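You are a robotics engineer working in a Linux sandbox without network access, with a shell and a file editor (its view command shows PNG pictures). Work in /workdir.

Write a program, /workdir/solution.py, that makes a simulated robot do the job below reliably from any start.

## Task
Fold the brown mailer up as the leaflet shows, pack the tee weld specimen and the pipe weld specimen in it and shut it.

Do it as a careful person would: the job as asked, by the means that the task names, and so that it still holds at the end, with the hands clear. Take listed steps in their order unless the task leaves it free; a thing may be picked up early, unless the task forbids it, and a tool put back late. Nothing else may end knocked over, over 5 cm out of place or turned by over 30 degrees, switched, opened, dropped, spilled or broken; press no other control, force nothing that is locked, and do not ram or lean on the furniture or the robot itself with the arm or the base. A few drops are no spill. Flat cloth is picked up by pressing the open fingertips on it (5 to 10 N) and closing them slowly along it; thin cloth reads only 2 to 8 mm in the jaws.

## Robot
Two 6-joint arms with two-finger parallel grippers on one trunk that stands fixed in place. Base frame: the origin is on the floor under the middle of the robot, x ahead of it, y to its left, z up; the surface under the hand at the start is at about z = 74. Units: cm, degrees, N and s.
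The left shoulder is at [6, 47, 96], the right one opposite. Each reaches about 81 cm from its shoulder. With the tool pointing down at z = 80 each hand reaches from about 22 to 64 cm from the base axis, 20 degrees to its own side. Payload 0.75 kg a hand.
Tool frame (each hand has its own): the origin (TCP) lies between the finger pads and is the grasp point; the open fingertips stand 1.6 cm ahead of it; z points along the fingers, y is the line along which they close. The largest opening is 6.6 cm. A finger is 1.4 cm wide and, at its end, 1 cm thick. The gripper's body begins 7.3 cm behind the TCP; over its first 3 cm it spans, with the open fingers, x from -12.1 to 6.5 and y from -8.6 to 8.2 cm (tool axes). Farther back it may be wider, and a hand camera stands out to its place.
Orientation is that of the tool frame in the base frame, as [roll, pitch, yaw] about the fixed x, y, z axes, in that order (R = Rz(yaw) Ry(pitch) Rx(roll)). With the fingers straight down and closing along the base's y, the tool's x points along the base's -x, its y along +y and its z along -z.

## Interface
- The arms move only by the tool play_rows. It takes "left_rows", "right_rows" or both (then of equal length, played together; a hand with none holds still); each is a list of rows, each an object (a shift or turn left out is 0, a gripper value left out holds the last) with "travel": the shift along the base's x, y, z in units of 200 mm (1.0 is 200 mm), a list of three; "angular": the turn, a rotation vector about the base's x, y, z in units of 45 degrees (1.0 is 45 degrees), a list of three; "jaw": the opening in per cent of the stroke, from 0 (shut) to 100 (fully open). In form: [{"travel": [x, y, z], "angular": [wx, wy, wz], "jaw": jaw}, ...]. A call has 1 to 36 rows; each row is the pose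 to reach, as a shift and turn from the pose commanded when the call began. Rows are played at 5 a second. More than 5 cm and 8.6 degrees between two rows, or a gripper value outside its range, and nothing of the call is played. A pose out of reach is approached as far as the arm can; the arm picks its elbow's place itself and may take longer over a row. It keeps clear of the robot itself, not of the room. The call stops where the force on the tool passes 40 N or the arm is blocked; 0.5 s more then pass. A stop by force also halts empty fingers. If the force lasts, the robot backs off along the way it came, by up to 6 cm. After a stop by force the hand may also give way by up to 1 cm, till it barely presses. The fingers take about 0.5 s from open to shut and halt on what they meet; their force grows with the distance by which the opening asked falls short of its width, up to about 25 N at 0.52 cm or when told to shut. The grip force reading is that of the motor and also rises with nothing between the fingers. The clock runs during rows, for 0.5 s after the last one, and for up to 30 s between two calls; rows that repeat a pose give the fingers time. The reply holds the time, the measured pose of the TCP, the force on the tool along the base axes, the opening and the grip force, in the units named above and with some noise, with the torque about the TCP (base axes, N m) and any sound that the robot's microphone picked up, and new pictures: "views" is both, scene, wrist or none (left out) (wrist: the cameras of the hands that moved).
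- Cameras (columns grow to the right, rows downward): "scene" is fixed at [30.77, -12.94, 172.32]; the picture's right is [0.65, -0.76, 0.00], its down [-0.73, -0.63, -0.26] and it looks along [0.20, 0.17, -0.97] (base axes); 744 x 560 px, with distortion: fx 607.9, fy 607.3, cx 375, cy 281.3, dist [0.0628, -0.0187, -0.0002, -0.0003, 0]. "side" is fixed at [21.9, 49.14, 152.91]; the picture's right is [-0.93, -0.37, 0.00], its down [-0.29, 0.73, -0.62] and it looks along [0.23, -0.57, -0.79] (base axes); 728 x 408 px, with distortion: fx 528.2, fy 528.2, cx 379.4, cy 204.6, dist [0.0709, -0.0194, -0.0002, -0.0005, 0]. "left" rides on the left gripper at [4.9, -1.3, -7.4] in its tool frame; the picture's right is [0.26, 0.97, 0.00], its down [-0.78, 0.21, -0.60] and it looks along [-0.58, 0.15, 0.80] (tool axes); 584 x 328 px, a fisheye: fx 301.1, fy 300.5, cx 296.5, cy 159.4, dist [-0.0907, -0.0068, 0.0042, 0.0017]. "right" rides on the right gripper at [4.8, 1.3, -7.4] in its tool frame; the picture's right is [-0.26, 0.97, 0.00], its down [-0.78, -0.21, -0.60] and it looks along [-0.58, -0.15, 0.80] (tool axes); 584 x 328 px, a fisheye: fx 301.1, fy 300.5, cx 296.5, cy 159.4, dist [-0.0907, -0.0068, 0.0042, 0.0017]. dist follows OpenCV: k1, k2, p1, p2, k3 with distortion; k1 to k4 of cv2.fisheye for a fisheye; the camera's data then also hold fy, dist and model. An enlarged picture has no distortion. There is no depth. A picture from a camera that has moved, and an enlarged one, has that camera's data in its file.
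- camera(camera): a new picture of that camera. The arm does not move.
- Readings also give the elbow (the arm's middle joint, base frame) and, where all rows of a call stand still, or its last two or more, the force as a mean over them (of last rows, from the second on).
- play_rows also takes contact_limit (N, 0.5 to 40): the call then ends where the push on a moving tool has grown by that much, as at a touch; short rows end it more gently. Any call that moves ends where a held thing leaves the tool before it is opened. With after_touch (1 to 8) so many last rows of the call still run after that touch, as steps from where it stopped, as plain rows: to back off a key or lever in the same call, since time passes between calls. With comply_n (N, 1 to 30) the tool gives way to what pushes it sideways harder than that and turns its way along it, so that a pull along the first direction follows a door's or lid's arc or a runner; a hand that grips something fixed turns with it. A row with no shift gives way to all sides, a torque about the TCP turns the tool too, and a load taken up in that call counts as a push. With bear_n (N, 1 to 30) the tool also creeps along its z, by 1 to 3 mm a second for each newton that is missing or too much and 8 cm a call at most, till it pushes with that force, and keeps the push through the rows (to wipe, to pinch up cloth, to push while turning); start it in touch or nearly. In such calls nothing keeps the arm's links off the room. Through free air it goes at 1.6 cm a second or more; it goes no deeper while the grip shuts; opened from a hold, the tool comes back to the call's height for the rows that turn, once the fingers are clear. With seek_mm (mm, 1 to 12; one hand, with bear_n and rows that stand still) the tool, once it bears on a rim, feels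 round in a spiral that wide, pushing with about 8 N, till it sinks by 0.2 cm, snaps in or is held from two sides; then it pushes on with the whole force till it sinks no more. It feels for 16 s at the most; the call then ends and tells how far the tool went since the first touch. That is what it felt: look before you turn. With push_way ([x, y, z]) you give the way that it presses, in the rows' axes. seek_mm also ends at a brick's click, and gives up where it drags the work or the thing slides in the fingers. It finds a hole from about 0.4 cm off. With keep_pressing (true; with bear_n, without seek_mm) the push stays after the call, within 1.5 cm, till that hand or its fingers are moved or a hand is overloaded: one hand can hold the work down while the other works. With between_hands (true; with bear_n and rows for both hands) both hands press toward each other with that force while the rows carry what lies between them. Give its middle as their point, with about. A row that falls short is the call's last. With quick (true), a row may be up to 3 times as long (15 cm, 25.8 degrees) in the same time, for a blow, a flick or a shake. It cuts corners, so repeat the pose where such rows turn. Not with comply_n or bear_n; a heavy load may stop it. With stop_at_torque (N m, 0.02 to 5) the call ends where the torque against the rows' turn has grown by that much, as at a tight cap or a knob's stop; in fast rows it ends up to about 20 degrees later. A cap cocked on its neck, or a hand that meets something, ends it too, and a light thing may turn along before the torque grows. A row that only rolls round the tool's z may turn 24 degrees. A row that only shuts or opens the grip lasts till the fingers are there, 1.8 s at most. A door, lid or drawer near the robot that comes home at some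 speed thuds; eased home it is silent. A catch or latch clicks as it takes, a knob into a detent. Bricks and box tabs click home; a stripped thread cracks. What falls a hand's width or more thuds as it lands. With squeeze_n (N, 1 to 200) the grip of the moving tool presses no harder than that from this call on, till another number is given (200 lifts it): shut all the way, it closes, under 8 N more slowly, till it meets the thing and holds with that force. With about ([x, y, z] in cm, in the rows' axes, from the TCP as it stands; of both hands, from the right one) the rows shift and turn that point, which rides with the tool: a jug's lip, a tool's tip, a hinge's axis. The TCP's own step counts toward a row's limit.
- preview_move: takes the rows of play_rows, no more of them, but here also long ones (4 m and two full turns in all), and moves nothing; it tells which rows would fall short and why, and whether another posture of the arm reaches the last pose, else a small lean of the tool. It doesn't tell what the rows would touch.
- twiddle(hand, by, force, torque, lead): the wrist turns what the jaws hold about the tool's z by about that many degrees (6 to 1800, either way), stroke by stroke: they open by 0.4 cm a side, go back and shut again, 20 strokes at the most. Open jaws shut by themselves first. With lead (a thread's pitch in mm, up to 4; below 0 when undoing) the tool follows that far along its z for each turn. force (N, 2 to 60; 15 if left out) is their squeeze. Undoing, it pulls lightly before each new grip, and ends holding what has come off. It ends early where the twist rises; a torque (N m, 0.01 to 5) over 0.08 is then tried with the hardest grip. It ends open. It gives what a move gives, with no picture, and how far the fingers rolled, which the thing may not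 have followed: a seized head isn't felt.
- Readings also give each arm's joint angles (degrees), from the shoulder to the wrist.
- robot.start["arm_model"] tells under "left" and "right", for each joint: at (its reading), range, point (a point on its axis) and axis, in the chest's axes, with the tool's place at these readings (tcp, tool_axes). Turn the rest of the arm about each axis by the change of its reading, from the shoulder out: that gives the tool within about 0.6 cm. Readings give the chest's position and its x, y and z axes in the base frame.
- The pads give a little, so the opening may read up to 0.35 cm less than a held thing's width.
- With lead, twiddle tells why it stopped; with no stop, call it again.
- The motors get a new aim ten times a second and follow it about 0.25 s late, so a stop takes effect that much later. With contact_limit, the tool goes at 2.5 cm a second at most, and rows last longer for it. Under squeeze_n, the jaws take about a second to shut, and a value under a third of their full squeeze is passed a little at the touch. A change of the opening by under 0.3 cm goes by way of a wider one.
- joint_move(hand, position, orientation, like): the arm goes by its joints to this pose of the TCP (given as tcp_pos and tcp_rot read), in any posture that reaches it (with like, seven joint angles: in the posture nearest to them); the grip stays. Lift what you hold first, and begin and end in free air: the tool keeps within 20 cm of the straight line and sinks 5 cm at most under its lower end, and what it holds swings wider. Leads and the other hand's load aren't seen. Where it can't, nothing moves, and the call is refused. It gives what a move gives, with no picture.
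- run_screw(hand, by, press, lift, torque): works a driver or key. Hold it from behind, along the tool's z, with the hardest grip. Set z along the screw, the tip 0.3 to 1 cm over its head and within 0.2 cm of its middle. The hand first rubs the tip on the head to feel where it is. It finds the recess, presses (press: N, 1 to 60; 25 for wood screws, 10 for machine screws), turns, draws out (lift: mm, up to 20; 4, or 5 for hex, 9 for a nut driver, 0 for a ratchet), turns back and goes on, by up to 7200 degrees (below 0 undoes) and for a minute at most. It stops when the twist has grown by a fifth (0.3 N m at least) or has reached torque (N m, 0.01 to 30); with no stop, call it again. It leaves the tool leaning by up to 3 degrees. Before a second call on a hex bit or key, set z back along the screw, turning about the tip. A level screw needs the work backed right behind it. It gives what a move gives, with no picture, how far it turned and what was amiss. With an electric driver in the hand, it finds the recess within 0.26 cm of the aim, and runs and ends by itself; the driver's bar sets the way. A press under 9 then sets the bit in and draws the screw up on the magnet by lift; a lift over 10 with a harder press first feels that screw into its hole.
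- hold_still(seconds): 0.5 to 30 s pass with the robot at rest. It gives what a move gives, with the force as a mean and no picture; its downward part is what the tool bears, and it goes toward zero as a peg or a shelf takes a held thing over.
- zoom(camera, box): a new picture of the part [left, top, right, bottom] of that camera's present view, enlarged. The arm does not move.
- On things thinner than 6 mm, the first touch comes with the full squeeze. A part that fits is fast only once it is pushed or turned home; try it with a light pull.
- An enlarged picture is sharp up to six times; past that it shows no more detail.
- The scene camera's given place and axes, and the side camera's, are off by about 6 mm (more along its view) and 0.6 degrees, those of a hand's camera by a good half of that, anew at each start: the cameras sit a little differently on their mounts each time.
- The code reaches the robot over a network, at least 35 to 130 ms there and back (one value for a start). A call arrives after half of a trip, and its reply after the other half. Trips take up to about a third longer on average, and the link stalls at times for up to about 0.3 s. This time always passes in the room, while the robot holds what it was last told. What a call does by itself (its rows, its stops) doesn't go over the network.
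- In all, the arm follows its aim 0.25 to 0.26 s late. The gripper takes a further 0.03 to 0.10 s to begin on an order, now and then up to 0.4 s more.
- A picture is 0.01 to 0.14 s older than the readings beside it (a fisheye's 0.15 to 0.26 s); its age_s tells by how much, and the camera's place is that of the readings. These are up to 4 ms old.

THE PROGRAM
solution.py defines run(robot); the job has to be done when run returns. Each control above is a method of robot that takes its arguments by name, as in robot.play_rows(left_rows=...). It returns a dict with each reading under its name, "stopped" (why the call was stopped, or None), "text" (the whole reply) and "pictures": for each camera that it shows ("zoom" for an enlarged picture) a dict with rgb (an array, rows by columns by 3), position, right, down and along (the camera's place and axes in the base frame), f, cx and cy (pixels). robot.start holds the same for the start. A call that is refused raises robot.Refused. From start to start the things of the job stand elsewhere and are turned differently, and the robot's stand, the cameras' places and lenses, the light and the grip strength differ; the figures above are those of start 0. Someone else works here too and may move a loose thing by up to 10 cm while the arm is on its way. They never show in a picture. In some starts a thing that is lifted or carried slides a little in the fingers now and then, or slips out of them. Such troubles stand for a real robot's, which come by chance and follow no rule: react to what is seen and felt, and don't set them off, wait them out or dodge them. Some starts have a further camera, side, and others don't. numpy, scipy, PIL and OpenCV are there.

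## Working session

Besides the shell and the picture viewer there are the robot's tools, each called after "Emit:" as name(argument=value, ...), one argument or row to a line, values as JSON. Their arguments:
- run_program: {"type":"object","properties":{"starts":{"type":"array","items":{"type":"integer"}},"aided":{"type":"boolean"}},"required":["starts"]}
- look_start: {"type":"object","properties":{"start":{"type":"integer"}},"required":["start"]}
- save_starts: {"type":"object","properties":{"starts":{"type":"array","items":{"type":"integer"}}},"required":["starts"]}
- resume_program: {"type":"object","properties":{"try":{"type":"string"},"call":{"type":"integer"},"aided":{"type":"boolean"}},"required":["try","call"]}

Start 0 reads:
clock: 0.0
left_tcp_pos: [32.22, 14.51, 105.61]
left_tcp_rot: [179.4, -0.5, 179.7]
left_ft_force: [0.0, -1.2, 0.4]
left_torque: [0.01, 0.02, -0.02]
left_finger_gap: 6.6
left_gripper_force: 0.1
left_joint angles: [51.1, 11.9, 0.0, 75.2, 0.1, 93.6, 50.7]
left_elbow: [13.77, 37.7, 124.09]
right_tcp_pos: [32.12, -14.64, 103.54]
right_tcp_rot: [-179.3, -0.5, -179.8]
right_ft_force: [1.2, -0.2, -0.6]
right_torque: [0.02, -0.04, 0.02]
right_finger_gap: 6.61
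right_gripper_force: 0.2
right_joint angles: [51.1, 11.7, 0.0, 79.5, 0.0, 89.7, 50.8]
right_elbow: [13.62, -37.62, 124.44]
chest position: [0.0, 0.0, 96.01]
chest axes: [[1.0, -0.0004, 0.0], [0.0004, 1.0, 0.0], [0.0, 0.0, 1.0]]
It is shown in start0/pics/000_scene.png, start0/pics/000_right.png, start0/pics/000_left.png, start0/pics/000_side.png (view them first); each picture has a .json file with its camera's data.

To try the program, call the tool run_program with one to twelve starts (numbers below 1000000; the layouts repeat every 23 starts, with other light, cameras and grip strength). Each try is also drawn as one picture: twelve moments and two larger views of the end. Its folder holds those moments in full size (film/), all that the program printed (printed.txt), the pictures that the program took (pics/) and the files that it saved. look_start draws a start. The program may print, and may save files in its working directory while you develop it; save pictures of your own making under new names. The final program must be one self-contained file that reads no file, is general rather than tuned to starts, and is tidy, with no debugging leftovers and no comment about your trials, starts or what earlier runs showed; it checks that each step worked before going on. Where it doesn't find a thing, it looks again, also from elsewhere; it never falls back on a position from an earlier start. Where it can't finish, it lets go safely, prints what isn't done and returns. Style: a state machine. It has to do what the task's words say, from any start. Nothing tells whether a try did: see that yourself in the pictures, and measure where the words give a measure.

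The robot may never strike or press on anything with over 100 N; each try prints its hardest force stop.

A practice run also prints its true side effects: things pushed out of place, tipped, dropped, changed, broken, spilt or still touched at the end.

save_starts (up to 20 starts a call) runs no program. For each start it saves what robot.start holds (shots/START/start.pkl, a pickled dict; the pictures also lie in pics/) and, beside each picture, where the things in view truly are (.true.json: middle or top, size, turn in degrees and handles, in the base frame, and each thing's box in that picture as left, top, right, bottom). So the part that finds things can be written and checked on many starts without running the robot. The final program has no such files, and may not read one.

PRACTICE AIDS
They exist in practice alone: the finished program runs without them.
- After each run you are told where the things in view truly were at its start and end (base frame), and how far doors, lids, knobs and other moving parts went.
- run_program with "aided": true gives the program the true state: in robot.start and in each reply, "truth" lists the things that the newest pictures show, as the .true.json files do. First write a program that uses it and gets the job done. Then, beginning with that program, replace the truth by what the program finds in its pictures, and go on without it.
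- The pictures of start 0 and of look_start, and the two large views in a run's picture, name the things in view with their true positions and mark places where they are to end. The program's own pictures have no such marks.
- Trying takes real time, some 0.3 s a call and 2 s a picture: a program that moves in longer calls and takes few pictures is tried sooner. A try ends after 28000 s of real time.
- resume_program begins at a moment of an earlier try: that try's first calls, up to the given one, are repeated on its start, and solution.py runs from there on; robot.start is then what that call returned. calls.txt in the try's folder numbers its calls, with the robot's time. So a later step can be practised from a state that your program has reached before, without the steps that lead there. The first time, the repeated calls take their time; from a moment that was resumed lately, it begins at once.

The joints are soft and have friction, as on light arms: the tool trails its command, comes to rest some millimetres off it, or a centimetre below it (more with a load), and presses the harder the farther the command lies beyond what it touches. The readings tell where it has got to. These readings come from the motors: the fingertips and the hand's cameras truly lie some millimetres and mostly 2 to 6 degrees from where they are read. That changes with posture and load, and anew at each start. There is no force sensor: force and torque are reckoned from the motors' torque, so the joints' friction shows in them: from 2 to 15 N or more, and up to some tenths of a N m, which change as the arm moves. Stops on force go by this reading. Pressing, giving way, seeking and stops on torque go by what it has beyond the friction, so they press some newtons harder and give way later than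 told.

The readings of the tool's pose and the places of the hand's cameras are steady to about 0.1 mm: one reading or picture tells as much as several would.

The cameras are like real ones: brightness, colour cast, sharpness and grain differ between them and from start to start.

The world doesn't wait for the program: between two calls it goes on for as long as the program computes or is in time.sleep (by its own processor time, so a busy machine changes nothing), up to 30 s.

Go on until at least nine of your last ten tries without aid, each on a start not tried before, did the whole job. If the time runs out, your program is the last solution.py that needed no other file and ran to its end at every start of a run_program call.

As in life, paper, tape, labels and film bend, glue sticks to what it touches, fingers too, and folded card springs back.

```bash
cd /workdir; ls -laR . | head -60; cat start0/pics/*.json; nproc; free -g; python3 --version
```

```text
.:
total 16
drwxr-xr-x  4 agent agent 4096 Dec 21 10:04 .
drwxr-xr-x 22 root  root  4096 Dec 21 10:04 ..
drwxr-xr-x  2 agent agent 4096 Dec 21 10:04 pics
drwxr-xr-x  3 agent agent 4096 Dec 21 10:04 start0

./pics:
total 8
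drwxr-xr-x 2 agent agent 4096 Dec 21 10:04 .
drwxr-xr-x 4 agent agent 4096 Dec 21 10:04 ..

./start0:
total 12
drwxr-xr-x 3 agent agent 4096 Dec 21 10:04 .
drwxr-xr-x 4 agent agent 4096 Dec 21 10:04 ..
drwxr-xr-x 2 agent agent 4096 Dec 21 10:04 pics

./start0/pics:
total 1424
drwxr-xr-x 2 agent agent   4096 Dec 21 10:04 .
drwxr-xr-x 3 agent agent   4096 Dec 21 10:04 ..
-rw-r--r-- 1 agent agent    272 Jan  1  1970 000_left.json
-rw-r--r-- 1 agent agent 264049 Jan  1  1970 000_left.png
-rw-r--r-- 1 agent agent    272 Jan  1  1970 000_right.json
-rw-r--r-- 1 agent agent 255858 Jan  1  1970 000_right.png
-rw-r--r-- 1 agent agent    277 Jan  1  1970 000_scene.json
-rw-r--r-- 1 agent agent 510864 Jan  1  1970 000_scene.png
-rw-r--r-- 1 agent agent    276 Jan  1  1970 000_side.json
-rw-r--r-- 1 agent agent 393429 Jan  1  1970 000_side.png
{"position": [27.35, 13.1, 113.02], "right": [-0.2513, 0.9679, 0.0108], "down": [0.7818, 0.1963, 0.5919], "along": [0.5708, 0.1572, -0.8059], "f": 301.1, "cx": 296.5, "cy": 159.4, "fy": 300.5, "dist": [-0.0907, -0.0068, 0.0042, 0.0017], "model": "fisheye", "age_s": 0.211}{"position": [27.31, -13.32, 111.09], "right": [0.2512, 0.9679, -0.0156], "down": [0.7824, -0.1935, 0.592], "along": [0.57, -0.1609, -0.8058], "f": 301.1, "cx": 296.5, "cy": 159.4, "fy": 300.5, "dist": [-0.0907, -0.0068, 0.0042, 0.0017], "model": "fisheye", "age_s": 0.23}{"position": [30.77, -12.94, 172.32], "right": [0.6537, -0.7567, 0.0], "down": [-0.7308, -0.6313, -0.2594], "along": [0.1963, 0.1696, -0.9658], "f": 607.9, "cx": 375.0, "cy": 281.3, "fy": 607.3, "dist": [0.0628, -0.0187, -0.0002, -0.0003, 0], "model": "radial", "age_s": 0.124}{"position": [21.9, 49.14, 152.91], "right": [-0.9298, -0.3679, 0.0], "down": [-0.2897, 0.7322, -0.6164], "along": [0.2268, -0.5731, -0.7875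], "f": 528.2, "cx": 379.4, "cy": 204.6, "fy": 528.2, "dist": [0.0709, -0.0194, -0.0002, -0.0005, 0], "model": "radial", "age_s": 0.138}2
               total        used        free      shared  buff/cache   available
Mem:               3           0           3           0           0           3
Swap:              0           0           0
Python 3.13.15
```

View /workdir/start0/pics/000_scene.png

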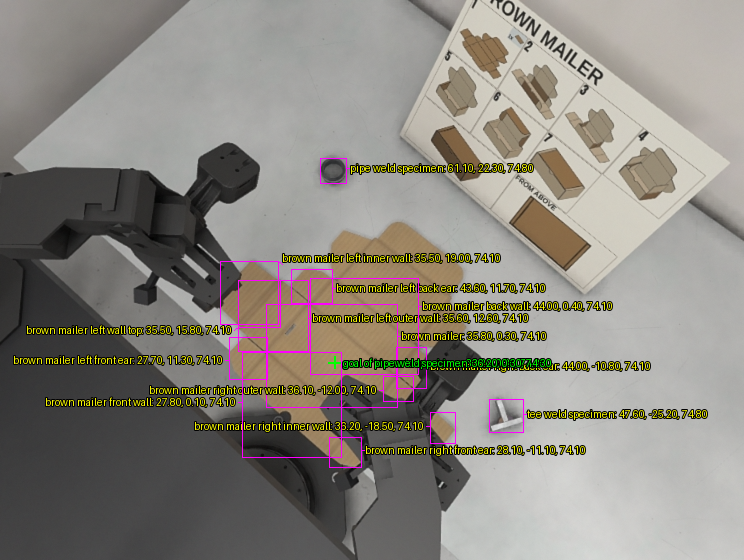

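View /workdir/start0/pics/000_right.png

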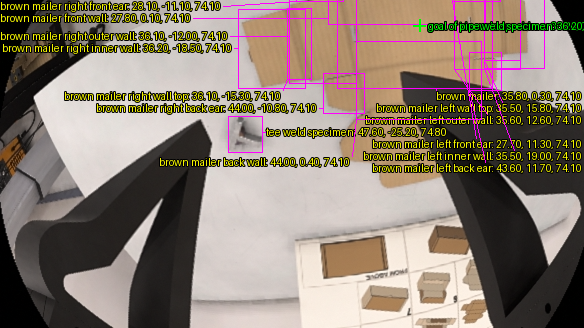

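View /workdir/start0/pics/000_left.png

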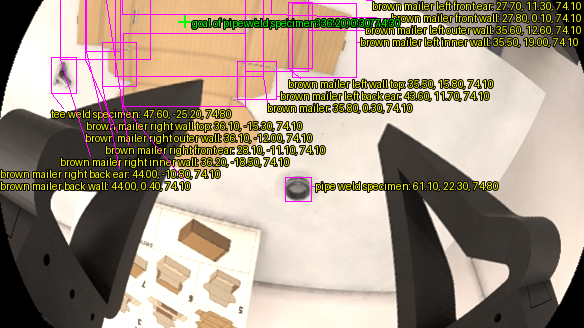

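View /workdir/start0/pics/000_side.png

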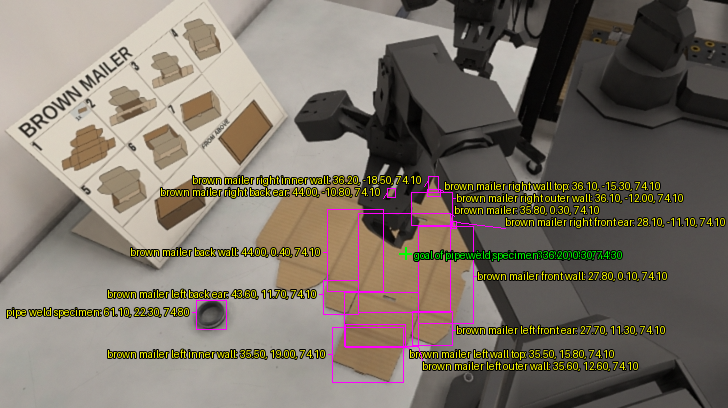

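Emit:
save_starts(
  starts=[0,1,2,3,4,5,6,7,8,9,10,11,12,13,14,15,16,17,18,19],
)

```text
shots/0: start.pkl, pics/000_scene.true.json, pics/000_right.true.json, pics/000_left.true.json, pics/000_side.true.json
shots/1: start.pkl, pics/000_scene.true.json, pics/000_right.true.json, pics/000_left.true.json, pics/000_side.true.json
shots/2: start.pkl, pics/000_scene.true.json, pics/000_right.true.json, pics/000_left.true.json, pics/000_side.true.json
shots/3: start.pkl, pics/000_scene.true.json, pics/000_right.true.json, pics/000_left.true.json, pics/000_side.true.json
shots/4: start.pkl, pics/000_scene.true.json, pics/000_right.true.json, pics/000_left.true.json, pics/000_side.true.json
shots/5: start.pkl, pics/000_scene.true.json, pics/000_right.true.json, pics/000_left.true.json, pics/000_side.true.json
shots/6: start.pkl, pics/000_scene.true.json, pics/000_right.true.json, pics/000_left.true.json, pics/000_side.true.json
shots/7: start.pkl, pics/000_scene.true.json, pics/000_right.true.json, pics/000_left.true.json, pics/000_side.true.json
shots/8: start.pkl, pics/000_scene.true.json, pics/000_right.true.json, pics/000_left.true.json, pics/000_side.true.json
shots/9: start.pkl, pics/000_scene.true.json, pics/000_right.true.json, pics/000_left.true.json, pics/000_side.true.json
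shots/10: start.pkl, pics/000_scene.true.json, pics/000_right.true.json, pics/000_left.true.json, pics/000_side.true.json
shots/11: start.pkl, pics/000_scene.true.json, pics/000_right.true.json, pics/000_left.true.json, pics/000_side.true.json
shots/12: start.pkl, pics/000_scene.true.json, pics/000_right.true.json, pics/000_left.true.json, pics/000_side.true.json
shots/13: start.pkl, pics/000_scene.true.json, pics/000_right.true.json, pics/000_left.true.json, pics/000_side.true.json
shots/14: start.pkl, pics/000_scene.true.json, pics/000_right.true.json, pics/000_left.true.json, pics/000_side.true.json
shots/15: start.pkl, pics/000_scene.true.json, pics/000_right.true.json, pics/000_left.true.json, pics/000_side.true.json
shots/16: start.pkl, pics/000_scene.true.json, pics/000_right.true.json, pics/000_left.true.json, pics/000_side.true.json
shots/17: start.pkl, pics/000_scene.true.json, pics/000_right.true.json, pics/000_left.true.json, pics/000_side.true.json
shots/18: start.pkl, pics/000_scene.true.json, pics/000_right.true.json, pics/000_left.true.json, pics/000_side.true.json
shots/19: start.pkl, pics/000_scene.true.json, pics/000_right.true.json, pics/000_left.true.json, pics/000_side.true.json
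```

```bash
cd /workdir; ls -R shots | head -40; cat shots/0/pics/*scene*.true.json
```

```text
shots:
0
1
10
11
12
13
14
15
16
17
18
19
2
3
4
5
6
7
8
9

shots/0:
pics
start.pkl

shots/0/pics:
000_left.json
000_left.png
000_left.true.json
000_right.json
000_right.png
000_right.true.json
000_scene.json
000_scene.png
000_scene.true.json
000_side.json
000_side.png
000_side.true.json

{"time_s": 0.0, "things": [{"name": "brown mailer", "centre": [35.8, 0.3, 74.1], "size": [18.6, 10.3, 0.3], "yaw": -89.0, "tilt": 0, "foot_top_z": [74.0, 74.3], "box": [266, 304, 397, 407]}, {"name": "tee weld specimen", "centre": [47.6, -25.2, 74.8], "size": [5.0, 4.2, 1.6], "yaw": -33.0, "tilt": 0, "foot_top_z": [74.0, 75.6], "box": [489, 399, 523, 432]}, {"name": "brown mailer inside", "top": [36.2, 0.3, 74.3], "size": [14.2, 7.6], "yaw": -89.0}, {"name": "pipe weld specimen", "centre": [61.1, 22.3, 74.8], "size": [4.2, 4.2, 1.6], "yaw": 99.0, "tilt": 0, "foot_top_z": [74.0, 75.6], "box": [320, 158, 346, 183]}, {"name": "brown mailer right wall top", "centre": [36.1, -15.3, 74.1], "moves": "turns", "axis": [-1.0, -0.02, 0.0], "pivot": [36.1, -15.0, 74.1], "now": -0.0, "shut_open": [90.0, 0.0]}, {"name": "brown mailer right outer wall", "centre": [36.1, -12.0, 74.1], "moves": "turns", "axis": [-1.0, -0.02, 0.0], "pivot": [36.0, -9.1, 74.1], "now": -0.0, "shut_open": [90.0, 0.0], "box": [383, 376, 413, 401]}, {"name": "brown mailer right front ear", "centre": [28.1, -11.1, 74.1], "handles": [[28.5, -12.8, 74.1]], "moves": "turns", "axis": [-1.0, -0.02, 0.0], "pivot": [27.8, -8.9, 74.1], "now": -0.0, "shut_open": [90.0, 0.0], "box": [329, 437, 361, 467]}, {"name": "brown mailer right inner wall", "centre": [36.2, -18.5, 74.1], "handles": [[36.2, -20.7, 74.1]], "moves": "turns", "axis": [-1.0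, -0.02, 0.0], "pivot": [36.1, -15.6, 74.1], "now": 0.0, "shut_open": [90.0, 0.0], "box": [430, 412, 455, 443]}, {"name": "brown mailer left wall top", "centre": [35.5, 15.8, 74.1], "moves": "turns", "axis": [1.0, 0.02, 0.0], "pivot": [35.5, 15.5, 74.1], "now": -0.0, "shut_open": [90.0, 0.0], "box": [238, 280, 280, 327]}, {"name": "brown mailer left outer wall", "centre": [35.6, 12.6, 74.1], "moves": "turns", "axis": [1.0, 0.02, 0.0], "pivot": [35.7, 9.6, 74.1], "now": -0.0, "shut_open": [90.0, 0.0], "box": [238, 280, 308, 351]}, {"name": "brown mailer right back ear", "centre": [44.0, -10.8, 74.1], "handles": [[43.7, -12.5, 74.1]], "moves": "turns", "axis": [-1.0, -0.02, 0.0], "pivot": [44.2, -8.6, 74.1], "now": 0.0, "shut_open": [90.0, 0.0], "box": [396, 347, 426, 388]}, {"name": "brown mailer left front ear", "centre": [27.7, 11.3, 74.1], "handles": [[28.0, 13.1, 74.1]], "moves": "turns", "axis": [1.0, 0.02, 0.0], "pivot": [27.5, 9.1, 74.1], "now": -0.0, "shut_open": [90.0, 0.0], "box": [229, 337, 267, 379]}, {"name": "brown mailer left inner wall", "centre": [35.5, 19.0, 74.1], "handles": [[35.4, 21.2, 74.1]], "moves": "turns", "axis": [1.0, 0.02, 0.0], "pivot": [35.5, 16.2, 74.1], "now": -0.0, "shut_open": [90.0, 0.0], "box": [220, 261, 278, 324]}, {"name": "brown mailer front wall", "centre": [27.8, 0.1, 74.1], "moves": "turns", "axis": [-0.02, 1.0, 0.0], "pivot": [30.7, 0.2, 74.1], "now": -0.0, "shut_open": [90.0, 0.0], "box": [242, 352, 341, 457]}, {"name": "brown mailer left back ear", "centre": [43.6, 11.7, 74.1], "handles": [[43.2, 13.3, 74.1]], "moves": "turns", "axis": [1.0, 0.02, 0.0], "pivot": [43.8, 9.4, 74.1], "now": 0.0, "shut_open": [90.0, 0.0], "box": [291, 269, 332, 303]}, {"name": "brown mailer back wall", "centre": [44.0, 0.4, 74.1], "moves": "turns",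 "axis": [0.02, -1.0, 0.0], "pivot": [41.0, 0.4, 74.1], "now": -0.0, "shut_open": [90.0, 0.0], "box": [310, 278, 418, 374]}]}
```

Emit:
save_starts(
  starts=[20,21,22,23,24,25,26,27,28,29,30,31,32,33,34,35,36,37,38,39],
)

```text
shots/20: start.pkl, pics/000_scene.true.json, pics/000_right.true.json, pics/000_left.true.json, pics/000_side.true.json
shots/21: start.pkl, pics/000_scene.true.json, pics/000_right.true.json, pics/000_left.true.json, pics/000_side.true.json
shots/22: start.pkl, pics/000_scene.true.json, pics/000_right.true.json, pics/000_left.true.json, pics/000_side.true.json
shots/23: start.pkl, pics/000_scene.true.json, pics/000_right.true.json, pics/000_left.true.json, pics/000_side.true.json
shots/24: start.pkl, pics/000_scene.true.json, pics/000_right.true.json, pics/000_left.true.json, pics/000_side.true.json
shots/25: start.pkl, pics/000_scene.true.json, pics/000_right.true.json, pics/000_left.true.json, pics/000_side.true.json
shots/26: start.pkl, pics/000_scene.true.json, pics/000_right.true.json, pics/000_left.true.json, pics/000_side.true.json
shots/27: start.pkl, pics/000_scene.true.json, pics/000_right.true.json, pics/000_left.true.json, pics/000_side.true.json
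shots/28: start.pkl, pics/000_scene.true.json, pics/000_right.true.json, pics/000_left.true.json, pics/000_side.true.json
shots/29: start.pkl, pics/000_scene.true.json, pics/000_right.true.json, pics/000_left.true.json, pics/000_side.true.json
shots/30: start.pkl, pics/000_scene.true.json, pics/000_right.true.json, pics/000_left.true.json, pics/000_side.true.json
shots/31: start.pkl, pics/000_scene.true.json, pics/000_right.true.json, pics/000_left.true.json, pics/000_side.true.json
shots/32: start.pkl, pics/000_scene.true.json, pics/000_right.true.json, pics/000_left.true.json, pics/000_side.true.json
shots/33: start.pkl, pics/000_scene.true.json, pics/000_right.true.json, pics/000_left.true.json, pics/000_side.true.json
shots/34: start.pkl, pics/000_scene.true.json, pics/000_right.true.json, pics/000_left.true.json, pics/000_side.true.json
shots/35: start.pkl, pics/000_scene.true.json, pics/000_right.true.json, pics/000_left.true.json, pics/000_side.true.json
shots/36: start.pkl, pics/000_scene.true.json, pics/000_right.true.json, pics/000_left.true.json, pics/000_side.true.json
shots/37: start.pkl, pics/000_scene.true.json, pics/000_right.true.json, pics/000_left.true.json, pics/000_side.true.json
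shots/38: start.pkl, pics/000_scene.true.json, pics/000_right.true.json, pics/000_left.true.json, pics/000_side.true.json
shots/39: start.pkl, pics/000_scene.true.json, pics/000_right.true.json, pics/000_left.true.json, pics/000_side.true.json
```

```bash
cd /workdir; cat > /tmp/a.py <<'E'
import pickle, json, glob, numpy as np
s=pickle.load(open('shots/0/start.pkl','rb'))
for k,v in s.items():
    if k=='pictures':
        for c,p in v.items(): print(c,{a:(b if a!='rgb' else b.shape) for a,b in p.items()})
    else: print(k,':',v)
for i in range(20):
    T={}
    for f in glob.glob(f'shots/{i}/pics/*.true.json'):
        for t in json.load(open(f))['things']: T[t['name']]=t
    s=pickle.load(open(f'shots/{i}/start.pkl','rb'))
    print(i,list(s['pictures']),len(T))
    for n in T:
        if n in('brown mailer','tee weld specimen','pipe weld specimen','brown mailer inside') or not n.startswith('brown'):
            t=T[n]; print('   ',n,t.get('centre',t.get('top')),t.get('size'),t.get('yaw'))
E
python3 /tmp/a.py
```

```text
stopped : None
text : clock: 0.0
left_tcp_pos: [32.22, 14.51, 105.61]
left_tcp_rot: [179.4, -0.5, 179.7]
left_ft_force: [0.0, -1.2, 0.4]
left_torque: [0.01, 0.02, -0.02]
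left_finger_gap: 6.6
left_gripper_force: 0.1
left_joint angles: [51.1, 11.9, 0.0, 75.2, 0.1, 93.6, 50.7]
left_elbow: [13.77, 37.7, 124.09]
right_tcp_pos: [32.12, -14.64, 103.54]
right_tcp_rot: [-179.3, -0.5, -179.8]
right_ft_force: [1.2, -0.2, -0.6]
right_torque: [0.02, -0.04, 0.02]
right_finger_gap: 6.61
right_gripper_force: 0.2
right_joint angles: [51.1, 11.7, 0.0, 79.5, 0.0, 89.7, 50.8]
right_elbow: [13.62, -37.62, 124.44]
chest position: [0.0, 0.0, 96.01]
chest axes: [[1.0, -0.0004, 0.0], [0.0004, 1.0, 0.0], [0.0, 0.0, 1.0]]
clock : 0.0
left_tcp_pos : [32.22, 14.51, 105.61]
left_tcp_rot : [179.4, -0.5, 179.7]
left_ft_force : [0.0, -1.2, 0.4]
left_torque : [0.01, 0.02, -0.02]
left_finger_gap : 6.6
left_gripper_force : 0.1
left_joint angles : [51.1, 11.9, 0.0, 75.2, 0.1, 93.6, 50.7]
left_elbow : [13.77, 37.7, 124.09]
right_tcp_pos : [32.12, -14.64, 103.54]
right_tcp_rot : [-179.3, -0.5, -179.8]
right_ft_force : [1.2, -0.2, -0.6]
right_torque : [0.02, -0.04, 0.02]
right_finger_gap : 6.61
right_gripper_force : 0.2
right_joint angles : [51.1, 11.7, 0.0, 79.5, 0.0, 89.7, 50.8]
right_elbow : [13.62, -37.62, 124.44]
chest position : [0.0, 0.0, 96.01]
chest axes : [[1.0, -0.0004, 0.0], [0.0004, 1.0, 0.0], [0.0, 0.0, 1.0]]
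scene {'position': array([ 30.77, -12.94, 172.32]), 'right': array([ 0.6537, -0.7567,  0.    ]), 'down': array([-0.7308, -0.6313, -0.2594]), 'along': array([ 0.1963,  0.1696, -0.9658]), 'f': 607.9, 'cx': 375.0, 'cy': 281.3, 'fy': 607.3, 'dist': array([ 0.0628, -0.0187, -0.0002, -0.0003,  0.    ]), 'model': 'radial', 'age_s': 0.124, 'rgb': (560, 744, 3)}
right {'position': array([ 27.31, -13.32, 111.09]), 'right': array([ 0.2512,  0.9679, -0.0156]), 'down': array([ 0.7824, -0.1935,  0.592 ]), 'along': array([ 0.57  , -0.1609, -0.8058]), 'f': 301.1, 'cx': 296.5, 'cy': 159.4, 'fy': 300.5, 'dist': array([-0.0907, -0.0068,  0.0042,  0.0017]), 'model': 'fisheye', 'age_s': 0.23, 'rgb': (328, 584, 3)}
left {'position': array([ 27.35,  13.1 , 113.02]), 'right': array([-0.2513,  0.9679,  0.0108]), 'down': array([0.7818, 0.1963, 0.5919]), 'along': array([ 0.5708,  0.1572, -0.8059]), 'f': 301.1, 'cx': 296.5, 'cy': 159.4, 'fy': 300.5, 'dist': array([-0.0907, -0.0068,  0.0042,  0.0017]), 'model': 'fisheye', 'age_s': 0.211, 'rgb': (328, 584, 3)}
side {'position': array([ 21.9 ,  49.14, 152.91]), 'right': array([-0.9298, -0.3679,  0.    ]), 'down': array([-0.2897,  0.7322, -0.6164]), 'along': array([ 0.2268, -0.5731, -0.7875]), 'f': 528.2, 'cx': 379.4, 'cy': 204.6, 'fy': 528.2, 'dist': array([ 0.0709, -0.0194, -0.0002, -0.0005,  0.    ]), 'model': 'radial', 'age_s': 0.138, 'rgb': (408, 728, 3)}
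arm_model : {'left': {'at': [51.09, 11.94, 0.0, 75.24, 0.05, 93.59, 50.72], 'range': [[-175.0, 175.0], [-104.0, 70.0], [0.0, 0.0], [2.0, 178.0], [-175.0, 175.0], [-105.0, 126.0], [-175.0, 175.0]], 'point': [[6.0, 47.0, -4.81], [6.0, 47.0, 0.0], [6.0, 47.0, 0.0], [13.56, 37.64, 28.12], [26.11, 22.09, 29.1], [32.38, 14.32, 29.6], [32.28, 14.43, 19.12]], 'axis': [[0.0, 0.0, -1.0], [0.7781, 0.6282, 0.0], [0.0, 0.0, 0.0], [0.7781, 0.6282, 0.0], [-0.6274, 0.7771, -0.0493], [0.7781, 0.6281, -0.0009], [0.0091, -0.0099, 0.9999]], 'slides': [False, False, False, False, False, False, False], 'tcp': [32.21, 14.52, 9.62], 'tool_axes': [[-0.9999, 0.0056, 0.0084], [0.0057, 0.9999, 0.0098], [-0.0083, 0.0099, -0.9999]]}, 'right': {'at': [51.11, 11.7, 0.0, 79.54, 0.0, 89.68, 50.84], 'range': [[-175.0, 175.0], [-104.0, 70.0], [0.0, 0.0], [2.0, 178.0], [-175.0, 175.0], [-105.0, 126.0], [-175.0, 175.0]], 'point': [[6.0, -47.0, -4.8], [6.0, -47.0, 0.0], [6.0, -47.0, 0.0], [13.48, -37.73, 28.17], [26.03, -22.16, 27.74], [32.31, -14.38, 27.52], [32.21, -14.51, 17.05]], 'axis': [[0.0, 0.0, 1.0], [-0.7784, 0.6278, 0.0], [0.0, 0.0, 0.0], [-0.7784, 0.6278, 0.0], [0.6277, 0.7782, -0.0216], [-0.7784, 0.6278, 0.0], [-0.0101, -0.0124, -0.9999]], 'slides': [False, False, False, False, False, False, False], 'tcp': [32.12, -14.63, 7.55], 'tool_axes': [[-0.9999, -0.0038, 0.0093], [-0.0039, 0.9999, -0.0124], [-0.0093, -0.0124, -0.9999]]}}
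0 ['scene', 'right', 'left', 'side'] 16
    brown mailer [35.8, 0.3, 74.1] [18.6, 10.3, 0.3] -89.0
    tee weld specimen [47.6, -25.2, 74.8] [5.0, 4.2, 1.6] -33.0
    brown mailer inside [36.2, 0.3, 74.3] [14.2, 7.6] -89.0
    pipe weld specimen [61.1, 22.3, 74.8] [4.2, 4.2, 1.6] 99.0
1 ['scene', 'right', 'left', 'side'] 16
    brown mailer [26.6, -9.0, 74.1] [18.6, 10.3, 0.3] -60.0
    tee weld specimen [42.5, -25.8, 74.8] [5.0, 4.2, 1.6] -11.0
    brown mailer inside [26.9, -8.8, 74.3] [14.2, 7.6] -60.0
    pipe weld specimen [40.9, 13.0, 74.8] [4.2, 4.2, 1.6] -50.0
2 ['scene', 'right', 'left', 'side'] 16
    brown mailer [29.4, -6.2, 74.1] [18.6, 10.3, 0.3] -89.0
    tee weld specimen [41.7, -25.7, 74.8] [5.0, 4.2, 1.6] 108.0
    brown mailer inside [29.8, -6.2, 74.3] [14.2, 7.6] -89.0
    pipe weld specimen [51.2, 15.7, 74.8] [4.2, 4.2, 1.6] -28.0
3 ['scene', 'right', 'left', 'side'] 16
    brown mailer [29.4, -3.3, 74.1] [18.6, 10.3, 0.3] -72.0
    tee weld specimen [44.4, -31.8, 74.8] [5.0, 4.2, 1.6] 138.0
    brown mailer inside [29.8, -3.2, 74.3] [14.2, 7.6] -72.0
    pipe weld specimen [51.6, 13.6, 74.8] [4.2, 4.2, 1.6] 30.0
4 ['scene', 'right', 'left', 'side'] 16
    brown mailer [33.4, -2.2, 74.1] [18.6, 10.3, 0.3] -75.0
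    tee weld specimen [51.6, -22.1, 74.8] [5.0, 4.2, 1.6] 96.0
    brown mailer inside [33.7, -2.1, 74.3] [14.2, 7.6] -75.0
    pipe weld specimen [53.9, 25.4, 74.8] [4.2, 4.2, 1.6] 24.0
5 ['scene', 'right', 'left', 'side'] 16
    brown mailer [39.0, -1.8, 74.1] [18.6, 10.3, 0.3] -52.0
    tee weld specimen [63.0, -19.3, 74.8] [5.0, 4.2, 1.6] -164.0
    brown mailer inside [39.3, -1.6, 74.3] [14.2, 7.6] -52.0
    pipe weld specimen [54.4, 22.1, 74.8] [4.2, 4.2, 1.6] 105.0
6 ['scene', 'right', 'left', 'side'] 16
    brown mailer [35.2, -5.2, 74.1] [18.6, 10.3, 0.3] -116.0
    tee weld specimen [37.4, -36.9, 74.8] [5.0, 4.2, 1.6] 137.0
    brown mailer inside [35.6, -5.4, 74.3] [14.2, 7.6] -116.0
    pipe weld specimen [59.8, 18.1, 74.8] [4.2, 4.2, 1.6] 57.0
7 ['scene', 'right', 'left', 'side'] 16
    brown mailer [37.6, -12.5, 74.1] [18.6, 10.3, 0.3] -103.0
    tee weld specimen [52.3, -32.7, 74.8] [5.0, 4.2, 1.6] -21.0
    brown mailer inside [38.0, -12.6, 74.3] [14.2, 7.6] -103.0
    pipe weld specimen [52.1, 21.7, 74.8] [4.2, 4.2, 1.6] -51.0
8 ['scene', 'right', 'left', 'side'] 16
    brown mailer [38.0, -0.8, 74.1] [18.6, 10.3, 0.3] -160.0
    tee weld specimen [40.0, -31.9, 74.8] [5.0, 4.2, 1.6] 20.0
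    brown mailer inside [38.1, -1.2, 74.3] [14.2, 7.6] -160.0
    pipe weld specimen [69.5, 18.9, 74.8] [4.2, 4.2, 1.6] 9.0
    short square tube offcut [62.2, 87.7, 106.1] [4.0, 4.0, 6.0] 135.0
    medium square tube offcut [60.1, 95.5, 107.1] [4.0, 4.0, 8.0] 127.0
9 ['scene', 'right', 'left', 'side'] 16
    brown mailer [32.7, -14.4, 74.1] [18.6, 10.3, 0.3] -78.0
    tee weld specimen [52.4, -40.0, 74.8] [5.0, 4.2, 1.6] -166.0
    brown mailer inside [33.1, -14.3, 74.3] [14.2, 7.6] -78.0
    pipe weld specimen [43.7, 13.5, 74.8] [4.2, 4.2, 1.6] -90.0
10 ['scene', 'right', 'left', 'side'] 16
    brown mailer [29.5, 7.2, 74.1] [18.6, 10.3, 0.3] -91.0
    tee weld specimen [39.0, -12.1, 74.8] [5.0, 4.2, 1.6] 169.0
    brown mailer inside [29.9, 7.1, 74.3] [14.2, 7.6] -91.0
    pipe weld specimen [48.9, 44.9, 74.8] [4.2, 4.2, 1.6] 128.0
11 ['scene', 'right', 'left', 'side'] 16
    brown mailer [35.3, -15.4, 74.1] [18.6, 10.3, 0.3] -72.0
    tee weld specimen [48.9, -28.1, 74.8] [5.0, 4.2, 1.6] 68.0
    brown mailer inside [35.7, -15.3, 74.3] [14.2, 7.6] -72.0
    pipe weld specimen [54.2, 16.6, 74.8] [4.2, 4.2, 1.6] -142.0
12 ['scene', 'right', 'left', 'side'] 16
    brown mailer [28.7, 0.8, 74.1] [18.6, 10.3, 0.3] -61.0
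    tee weld specimen [51.5, -25.3, 74.8] [5.0, 4.2, 1.6] -125.0
    brown mailer inside [29.0, 1.0, 74.3] [14.2, 7.6] -61.0
    pipe weld specimen [52.1, 17.7, 74.8] [4.2, 4.2, 1.6] 140.0
13 ['scene', 'right', 'left', 'side'] 16
    brown mailer [28.5, -14.4, 74.1] [18.6, 10.3, 0.3] -96.0
    tee weld specimen [36.3, -38.5, 74.8] [5.0, 4.2, 1.6] -56.0
    brown mailer inside [28.9, -14.4, 74.3] [14.2, 7.6] -96.0
    pipe weld specimen [54.8, 16.4, 74.8] [4.2, 4.2, 1.6] 127.0
14 ['scene', 'right', 'left', 'side'] 16
    brown mailer [36.5, -0.2, 74.1] [18.6, 10.3, 0.3] -88.0
    tee weld specimen [54.1, -17.2, 74.8] [5.0, 4.2, 1.6] -37.0
    brown mailer inside [36.9, -0.1, 74.3] [14.2, 7.6] -88.0
    pipe weld specimen [53.1, 17.1, 74.8] [4.2, 4.2, 1.6] 166.0
15 ['scene', 'right', 'left', 'side'] 16
    brown mailer [29.4, -0.1, 74.1] [18.6, 10.3, 0.3] -125.0
    tee weld specimen [32.2, -30.2, 74.8] [5.0, 4.2, 1.6] 70.0
    brown mailer inside [29.7, -0.4, 74.3] [14.2, 7.6] -125.0
    pipe weld specimen [53.8, 36.4, 74.8] [4.2, 4.2, 1.6] -165.0
16 ['scene', 'right', 'left', 'side'] 16
    brown mailer [31.3, 6.4, 74.1] [18.6, 10.3, 0.3] -100.0
    tee weld specimen [47.8, -19.8, 74.8] [5.0, 4.2, 1.6] 165.0
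    brown mailer inside [31.7, 6.3, 74.3] [14.2, 7.6] -100.0
    pipe weld specimen [54.7, 38.2, 74.8] [4.2, 4.2, 1.6] 22.0
17 ['scene', 'right', 'left', 'side'] 16
    brown mailer [32.0, 1.5, 74.1] [18.6, 10.3, 0.3] -92.0
    tee weld specimen [46.1, -19.8, 74.8] [5.0, 4.2, 1.6] 8.0
    brown mailer inside [32.4, 1.5, 74.3] [14.2, 7.6] -92.0
    pipe weld specimen [53.6, 18.7, 74.8] [4.2, 4.2, 1.6] -102.0
18 ['scene', 'right', 'left', 'side'] 8
    brown mailer [37.6, -4.7, 74.1] [18.6, 10.3, 0.3] -118.0
    tee weld specimen [63.3, -26.2, 74.8] [5.0, 4.2, 1.6] -124.0
    brown mailer inside [38.0, -4.9, 74.3] [14.2, 7.6] -118.0
    pipe weld specimen [61.0, 14.7, 74.8] [4.2, 4.2, 1.6] -105.0
    monitor power key [54.2, -74.4, 102.2] None None
    screen lift column [46.3, -104.7, 93.3] None None
    teaching monitor [37.7, -101.5, 121.9] None None
    short square tube offcut [-8.0, 71.0, 106.1] [4.0, 4.0, 6.0] 180.0
19 ['scene', 'right', 'left', 'side'] 7
    brown mailer [30.4, -4.3, 74.1] [18.6, 10.3, 0.3] -79.0
    tee weld specimen [57.7, -27.1, 74.8] [5.0, 4.2, 1.6] 175.0
    brown mailer inside [30.8, -4.3, 74.3] [14.2, 7.6] -79.0
    pipe weld specimen [58.2, 26.0, 74.8] [4.2, 4.2, 1.6] 164.0
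    monitor power key [49.2, -64.4, 102.2] None None
    screen lift column [41.3, -94.7, 93.3] None None
    teaching monitor [32.7, -91.5, 121.9] None None
```

```bash
cd /workdir; mkdir -p w; cat > /tmp/a.py <<'E'
import pickle, json, glob, numpy as np, cv2
ims=[]
for i in range(24):
    s=pickle.load(open(f'shots/{i}/start.pkl','rb'))
    im=s['pictures']['scene']['rgb'][:,:,::-1].copy()
    im=cv2.resize(im,(496,373),interpolation=cv2.INTER_AREA)
    cv2.putText(im,str(i),(5,25),0,0.9,(0,0,255),2)
    ims.append(im)
for k in range(2):
    cv2.imwrite(f'w/m{k}.png',np.vstack([np.hstack(ims[k*12+r*4:k*12+r*4+4]) for r in range(3)]))
for i in range(40):
    T={}
    for f in glob.glob(f'shots/{i}/pics/*.true.json'):
        for t in json.load(open(f))['things']: T[t['name']]=t
    s=pickle.load(open(f'shots/{i}/start.pkl','rb'))
    p=s['pictures']
    print(i,T['brown mailer']['centre'],T['brown mailer']['yaw'],T['tee weld specimen']['centre'],T['pipe weld specimen']['centre'],p['scene']['position'],p['scene']['f'],p['scene']['rgb'].shape,p.get('side',{}).get('position'),s['left_tcp_pos'],s['right_tcp_pos'],s['chest position'])
E
python3 /tmp/a.py
```

```text
0 [35.8, 0.3, 74.1] -89.0 [47.6, -25.2, 74.8] [61.1, 22.3, 74.8] [ 30.77 -12.94 172.32] 607.9 (560, 744, 3) [ 21.9   49.14 152.91] [32.22, 14.51, 105.61] [32.12, -14.64, 103.54] [0.0, 0.0, 96.01]
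1 [26.6, -9.0, 74.1] -60.0 [42.5, -25.8, 74.8] [40.9, 13.0, 74.8] [ 19.23 -22.03 169.34] 676.3 (560, 744, 3) [ 70.17  35.7  144.12] [28.03, 6.94, 105.28] [42.88, -31.33, 103.28] [-0.01, 0.0, 96.0]
2 [29.4, -6.2, 74.1] -89.0 [41.7, -25.7, 74.8] [51.2, 15.7, 74.8] [ 15.06 -14.27 170.57] 589.3 (560, 744, 3) [ 63.25 -55.46 146.49] [34.42, 7.49, 100.88] [35.68, -21.66, 106.47] [-0.0, 0.0, 96.01]
3 [29.4, -3.3, 74.1] -72.0 [44.4, -31.8, 74.8] [51.6, 13.6, 74.8] [  4.74 -13.37 167.37] 633.5 (560, 744, 3) [ 25.97  60.14 135.23] [34.27, 8.27, 103.6] [36.74, -19.74, 102.92] [-0.0, 0.0, 96.02]
4 [33.4, -2.2, 74.1] -75.0 [51.6, -22.1, 74.8] [53.9, 25.4, 74.8] [ 28.85  -1.97 174.47] 401.1 (560, 744, 3) [ 29.73  73.11 133.89] [33.23, 11.92, 101.32] [36.88, -19.43, 101.44] [0.03, -0.0, 96.0]
5 [39.0, -1.8, 74.1] -52.0 [63.0, -19.3, 74.8] [54.4, 22.1, 74.8] [ 49.03  -1.33 173.15] 444.1 (560, 744, 3) [ 32.22 -55.82 149.23] [33.21, 12.05, 105.21] [32.7, -13.22, 104.93] [0.01, 0.01, 95.99]
6 [35.2, -5.2, 74.1] -116.0 [37.4, -36.9, 74.8] [59.8, 18.1, 74.8] [ -2.06  -0.53 205.73] 746.7 (560, 744, 3) [ 27.24  60.7  140.8 ] [34.81, 5.34, 103.31] [30.3, -18.21, 107.44] [0.01, -0.01, 96.0]
7 [37.6, -12.5, 74.1] -103.0 [52.3, -32.7, 74.8] [52.1, 21.7, 74.8] [ 13.25 -14.28 203.35] 746.7 (560, 744, 3) [ -8.02 -93.   148.04] [27.78, 7.86, 105.5] [35.55, -21.95, 105.33] [0.0, 0.01, 95.99]
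8 [38.0, -0.8, 74.1] -160.0 [40.0, -31.9, 74.8] [69.5, 18.9, 74.8] [ 37.76  34.58 194.1 ] 698.5 (560, 744, 3) [-38.37 -17.13 145.51] [42.17, 76.07, 100.59] [36.4, -20.34, 101.05] [-0.01, 0.01, 95.99]
9 [32.7, -14.4, 74.1] -78.0 [52.4, -40.0, 74.8] [43.7, 13.5, 74.8] [ 17.88 -40.39 168.86] 674.6 (560, 744, 3) [ -8.31  46.74 183.74] [28.73, -1.01, 99.53] [34.65, -36.56, 97.18] [-0.01, 0.01, 96.01]
10 [29.5, 7.2, 74.1] -91.0 [39.0, -12.1, 74.8] [48.9, 44.9, 74.8] [  9.5   29.65 173.45] 642.5 (560, 744, 3) [ 62.21  76.67 143.68] [34.74, 29.75, 100.06] [34.84, -5.1, 101.42] [0.0, -0.0, 95.99]
11 [35.3, -15.4, 74.1] -72.0 [48.9, -28.1, 74.8] [54.2, 16.6, 74.8] [ 48.53 -12.87 171.97] 606.7 (560, 744, 3) [  2.12 -91.87 160.48] [28.67, 2.82, 103.96] [35.21, -28.89, 102.75] [-0.0, 0.01, 96.0]
12 [28.7, 0.8, 74.1] -61.0 [51.5, -25.3, 74.8] [52.1, 17.7, 74.8] [ 21.59  -7.59 173.01] 498.0 (560, 744, 3) [ 72.1  -37.63 154.27] [32.93, 12.78, 100.01] [36.16, -20.86, 102.97] [-0.0, 0.01, 96.01]
13 [28.5, -14.4, 74.1] -96.0 [36.3, -38.5, 74.8] [54.8, 16.4, 74.8] [ 21.13 -10.36 177.84] 586.5 (560, 744, 3) [-16.5   42.63 188.79] [28.77, 1.87, 103.39] [38.73, -43.29, 100.9] [0.0, -0.01, 96.0]
14 [36.5, -0.2, 74.1] -88.0 [54.1, -17.2, 74.8] [53.1, 17.1, 74.8] [ 33.42  -6.98 173.28] 538.2 (560, 744, 3) [ 11.51 -62.99 133.77] [39.15, 14.34, 97.64] [31.4, -16.1, 103.71] [0.0, 0.01, 95.99]
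15 [29.4, -0.1, 74.1] -125.0 [32.2, -30.2, 74.8] [53.8, 36.4, 74.8] [ -9.33  23.33 207.66] 746.7 (560, 744, 3) [ 21.16  78.18 140.01] [32.34, 14.21, 106.34] [27.48, -8.7, 106.49] [-0.01, 0.03, 96.0]
16 [31.3, 6.4, 74.1] -100.0 [47.8, -19.8, 74.8] [54.7, 38.2, 74.8] [ 17.44   0.83 177.05] 455.0 (560, 744, 3) [  -3.28 -126.39  172.8 ] [35.54, 21.89, 98.77] [27.88, -7.52, 107.15] [0.02, 0.0, 95.99]
17 [32.0, 1.5, 74.1] -92.0 [46.1, -19.8, 74.8] [53.6, 18.7, 74.8] [  3.52 -32.61 195.4 ] 746.7 (560, 744, 3) [ 26.02  57.15 145.19] [38.59, 15.7, 98.07] [31.57, -15.59, 103.81] [0.01, 0.0, 95.99]
18 [37.6, -4.7, 74.1] -118.0 [63.3, -26.2, 74.8] [61.0, 14.7, 74.8] [ 21.66 -36.66 202.34] 746.7 (560, 744, 3) [ 22.72 -98.04 157.88] [34.86, 68.67, 96.16] [29.63, -74.28, 97.63] [0.0, -0.02, 96.0]
19 [30.4, -4.3, 74.1] -79.0 [57.7, -27.1, 74.8] [58.2, 26.0, 74.8] [-14.26  -6.84 234.11] 746.7 (560, 744, 3) [ 11.2  -81.68 165.09] [41.9, 76.56, 95.32] [24.14, -66.17, 96.93] [0.02, -0.0, 96.0]
20 [33.4, -0.6, 74.1] -79.0 [50.9, -30.0, 74.8] [54.5, 23.5, 74.8] [ 20.21 -23.28 173.15] 679.6 (560, 744, 3) [-34.28 -68.03 220.91] [39.34, 13.78, 97.43] [37.37, -18.44, 97.07] [0.01, -0.01, 95.98]
21 [35.1, -12.9, 74.1] -73.0 [52.8, -26.3, 74.8] [49.8, 17.4, 74.8] [ 12.9   -4.23 203.03] 746.7 (560, 744, 3) [ 76.68 -49.12 145.33] [34.19, 8.28, 97.67] [33.39, -25.02, 102.46] [0.01, -0.02, 95.99]
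22 [33.3, 7.0, 74.1] -60.0 [58.5, -15.7, 74.8] [57.7, 33.8, 74.8] [ 29.6    0.29 174.  ] 527.4 (560, 744, 3) [ 42.84  81.95 131.99] [44.93, 34.13, 100.14] [33.67, -10.49, 104.06] [-0.0, 0.0, 95.99]
23 [35.8, 0.3, 74.1] -89.0 [47.6, -25.2, 74.8] [61.1, 22.3, 74.8] [ 30.47 -15.33 171.9 ] 507.9 (560, 744, 3) [ 12.71  90.42 157.69] [31.52, 15.97, 106.29] [38.83, -15.12, 97.06] [0.01, 0.0, 96.0]
24 [26.6, -9.0, 74.1] -60.0 [42.5, -25.8, 74.8] [40.9, 13.0, 74.8] [ 41.54 -21.91 170.87] 603.9 (560, 744, 3) [ -3.39 -74.29 182.88] [34.13, 8.89, 98.88] [42.69, -36.61, 100.09] [-0.0, -0.0, 96.0]
25 [29.4, -6.2, 74.1] -89.0 [41.7, -25.7, 74.8] [51.2, 15.7, 74.8] [ 18.95 -25.79 169.07] 605.8 (560, 744, 3) [-19.34 -84.22 216.3 ] [34.53, 6.86, 98.71] [39.22, -26.16, 104.73] [-0.0, -0.02, 96.0]
26 [29.4, -3.3, 74.1] -72.0 [44.4, -31.8, 74.8] [51.6, 13.6, 74.8] [  2.33 -16.61 165.82] 662.8 (560, 744, 3) [ 59.96  48.19 144.13] [33.42, 11.24, 102.37] [39.98, -25.66, 102.94] [0.0, 0.01, 96.0]
27 [33.4, -2.2, 74.1] -75.0 [51.6, -22.1, 74.8] [53.9, 25.4, 74.8] [  9.26  47.13 180.07] 746.7 (560, 744, 3) [ 52.46  86.63 162.73] [32.81, 71.26, 98.16] [31.54, -15.85, 106.0] [-0.03, 0.0, 95.98]
28 [39.0, -1.8, 74.1] -52.0 [63.0, -19.3, 74.8] [54.4, 22.1, 74.8] [ 15.67  14.86 205.9 ] 746.7 (560, 744, 3) [-27.97  67.56 209.83] [32.79, 71.58, 106.52] [32.3, -71.88, 101.37] [-0.0, 0.01, 96.0]
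29 [35.2, -5.2, 74.1] -116.0 [37.4, -36.9, 74.8] [59.8, 18.1, 74.8] [ 21.22   5.94 190.54] 739.5 (560, 744, 3) [ 11.98  65.8  173.45] [36.13, 66.97, 98.7] [46.93, -30.23, 98.12] [-0.01, 0.0, 96.0]
30 [37.6, -12.5, 74.1] -103.0 [52.3, -32.7, 74.8] [52.1, 21.7, 74.8] [ 32.01  -8.37 171.72] 509.4 (560, 744, 3) [ 38.3   60.11 138.72] [28.46, 4.89, 107.3] [35.71, -26.37, 105.75] [-0.0, -0.0, 95.98]
31 [38.0, -0.8, 74.1] -160.0 [40.0, -31.9, 74.8] [69.5, 18.9, 74.8] [ 40.45  47.98 191.07] 700.3 (560, 744, 3) [ 89.99  78.37 162.08] [42.18, 76.04, 100.92] [32.71, -13.17, 105.57] [-0.01, 0.0, 96.01]
32 [32.7, -14.4, 74.1] -78.0 [52.4, -40.0, 74.8] [43.7, 13.5, 74.8] [2.2760e+01 3.0000e-02 1.7326e+02] 561.5 (560, 744, 3) [ 35.13  58.28 134.95] [28.44, 4.57, 105.99] [36.59, -36.93, 98.47] [0.01, 0.0, 96.01]
33 [29.5, 7.2, 74.1] -91.0 [39.0, -12.1, 74.8] [48.9, 44.9, 74.8] [ -1.52  13.54 170.77] 704.9 (560, 744, 3) [ 23.5  -57.03 134.5 ] [36.56, 30.02, 97.82] [28.21, -5.68, 104.53] [-0.0, -0.0, 96.0]
34 [35.3, -15.4, 74.1] -72.0 [48.9, -28.1, 74.8] [54.2, 16.6, 74.8] [ 21.68  -8.11 170.95] 536.4 (560, 744, 3) [ 23.93  60.02 136.67] [34.85, 4.78, 97.11] [34.47, -23.59, 104.6] [0.02, -0.0, 95.99]
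35 [28.7, 0.8, 74.1] -61.0 [51.5, -25.3, 74.8] [52.1, 17.8, 74.8] [ 20.9  -28.41 169.02] 663.4 (560, 744, 3) [  0.37  88.86 156.94] [27.57, 8.72, 105.89] [36.03, -20.97, 103.47] [-0.01, 0.01, 96.0]
36 [28.5, -14.4, 74.1] -96.0 [36.3, -38.5, 74.8] [54.8, 16.4, 74.8] [ 11.09  -4.27 175.04] 623.8 (560, 744, 3) [-15.65  50.58 184.17] [34.94, 4.07, 98.34] [37.09, -40.91, 105.32] [-0.01, 0.0, 95.99]
37 [36.5, -0.2, 74.1] -88.0 [54.1, -17.2, 74.8] [53.1, 17.1, 74.8] [ 27.72  39.64 183.71] 746.7 (560, 744, 3) [-13.   -28.79 144.48] [32.66, 71.49, 101.77] [36.78, -19.7, 103.56] [0.01, 0.0, 96.0]
38 [29.4, -0.1, 74.1] -125.0 [32.2, -30.2, 74.8] [53.8, 36.4, 74.8] [ 12.9    6.4  179.51] 643.1 (560, 744, 3) [  4.05 -70.5  135.15] [38.02, 17.07, 97.51] [32.56, -13.62, 104.73] [0.0, 0.01, 95.99]
39 [31.3, 6.4, 74.1] -100.0 [47.8, -19.8, 74.8] [54.7, 38.2, 74.8] [ 16.86   1.74 177.03] 466.0 (560, 744, 3) [  9.45  78.77 138.64] [33.33, 25.21, 107.23] [28.37, -5.25, 102.97] [-0.0, -0.01, 95.99]
```

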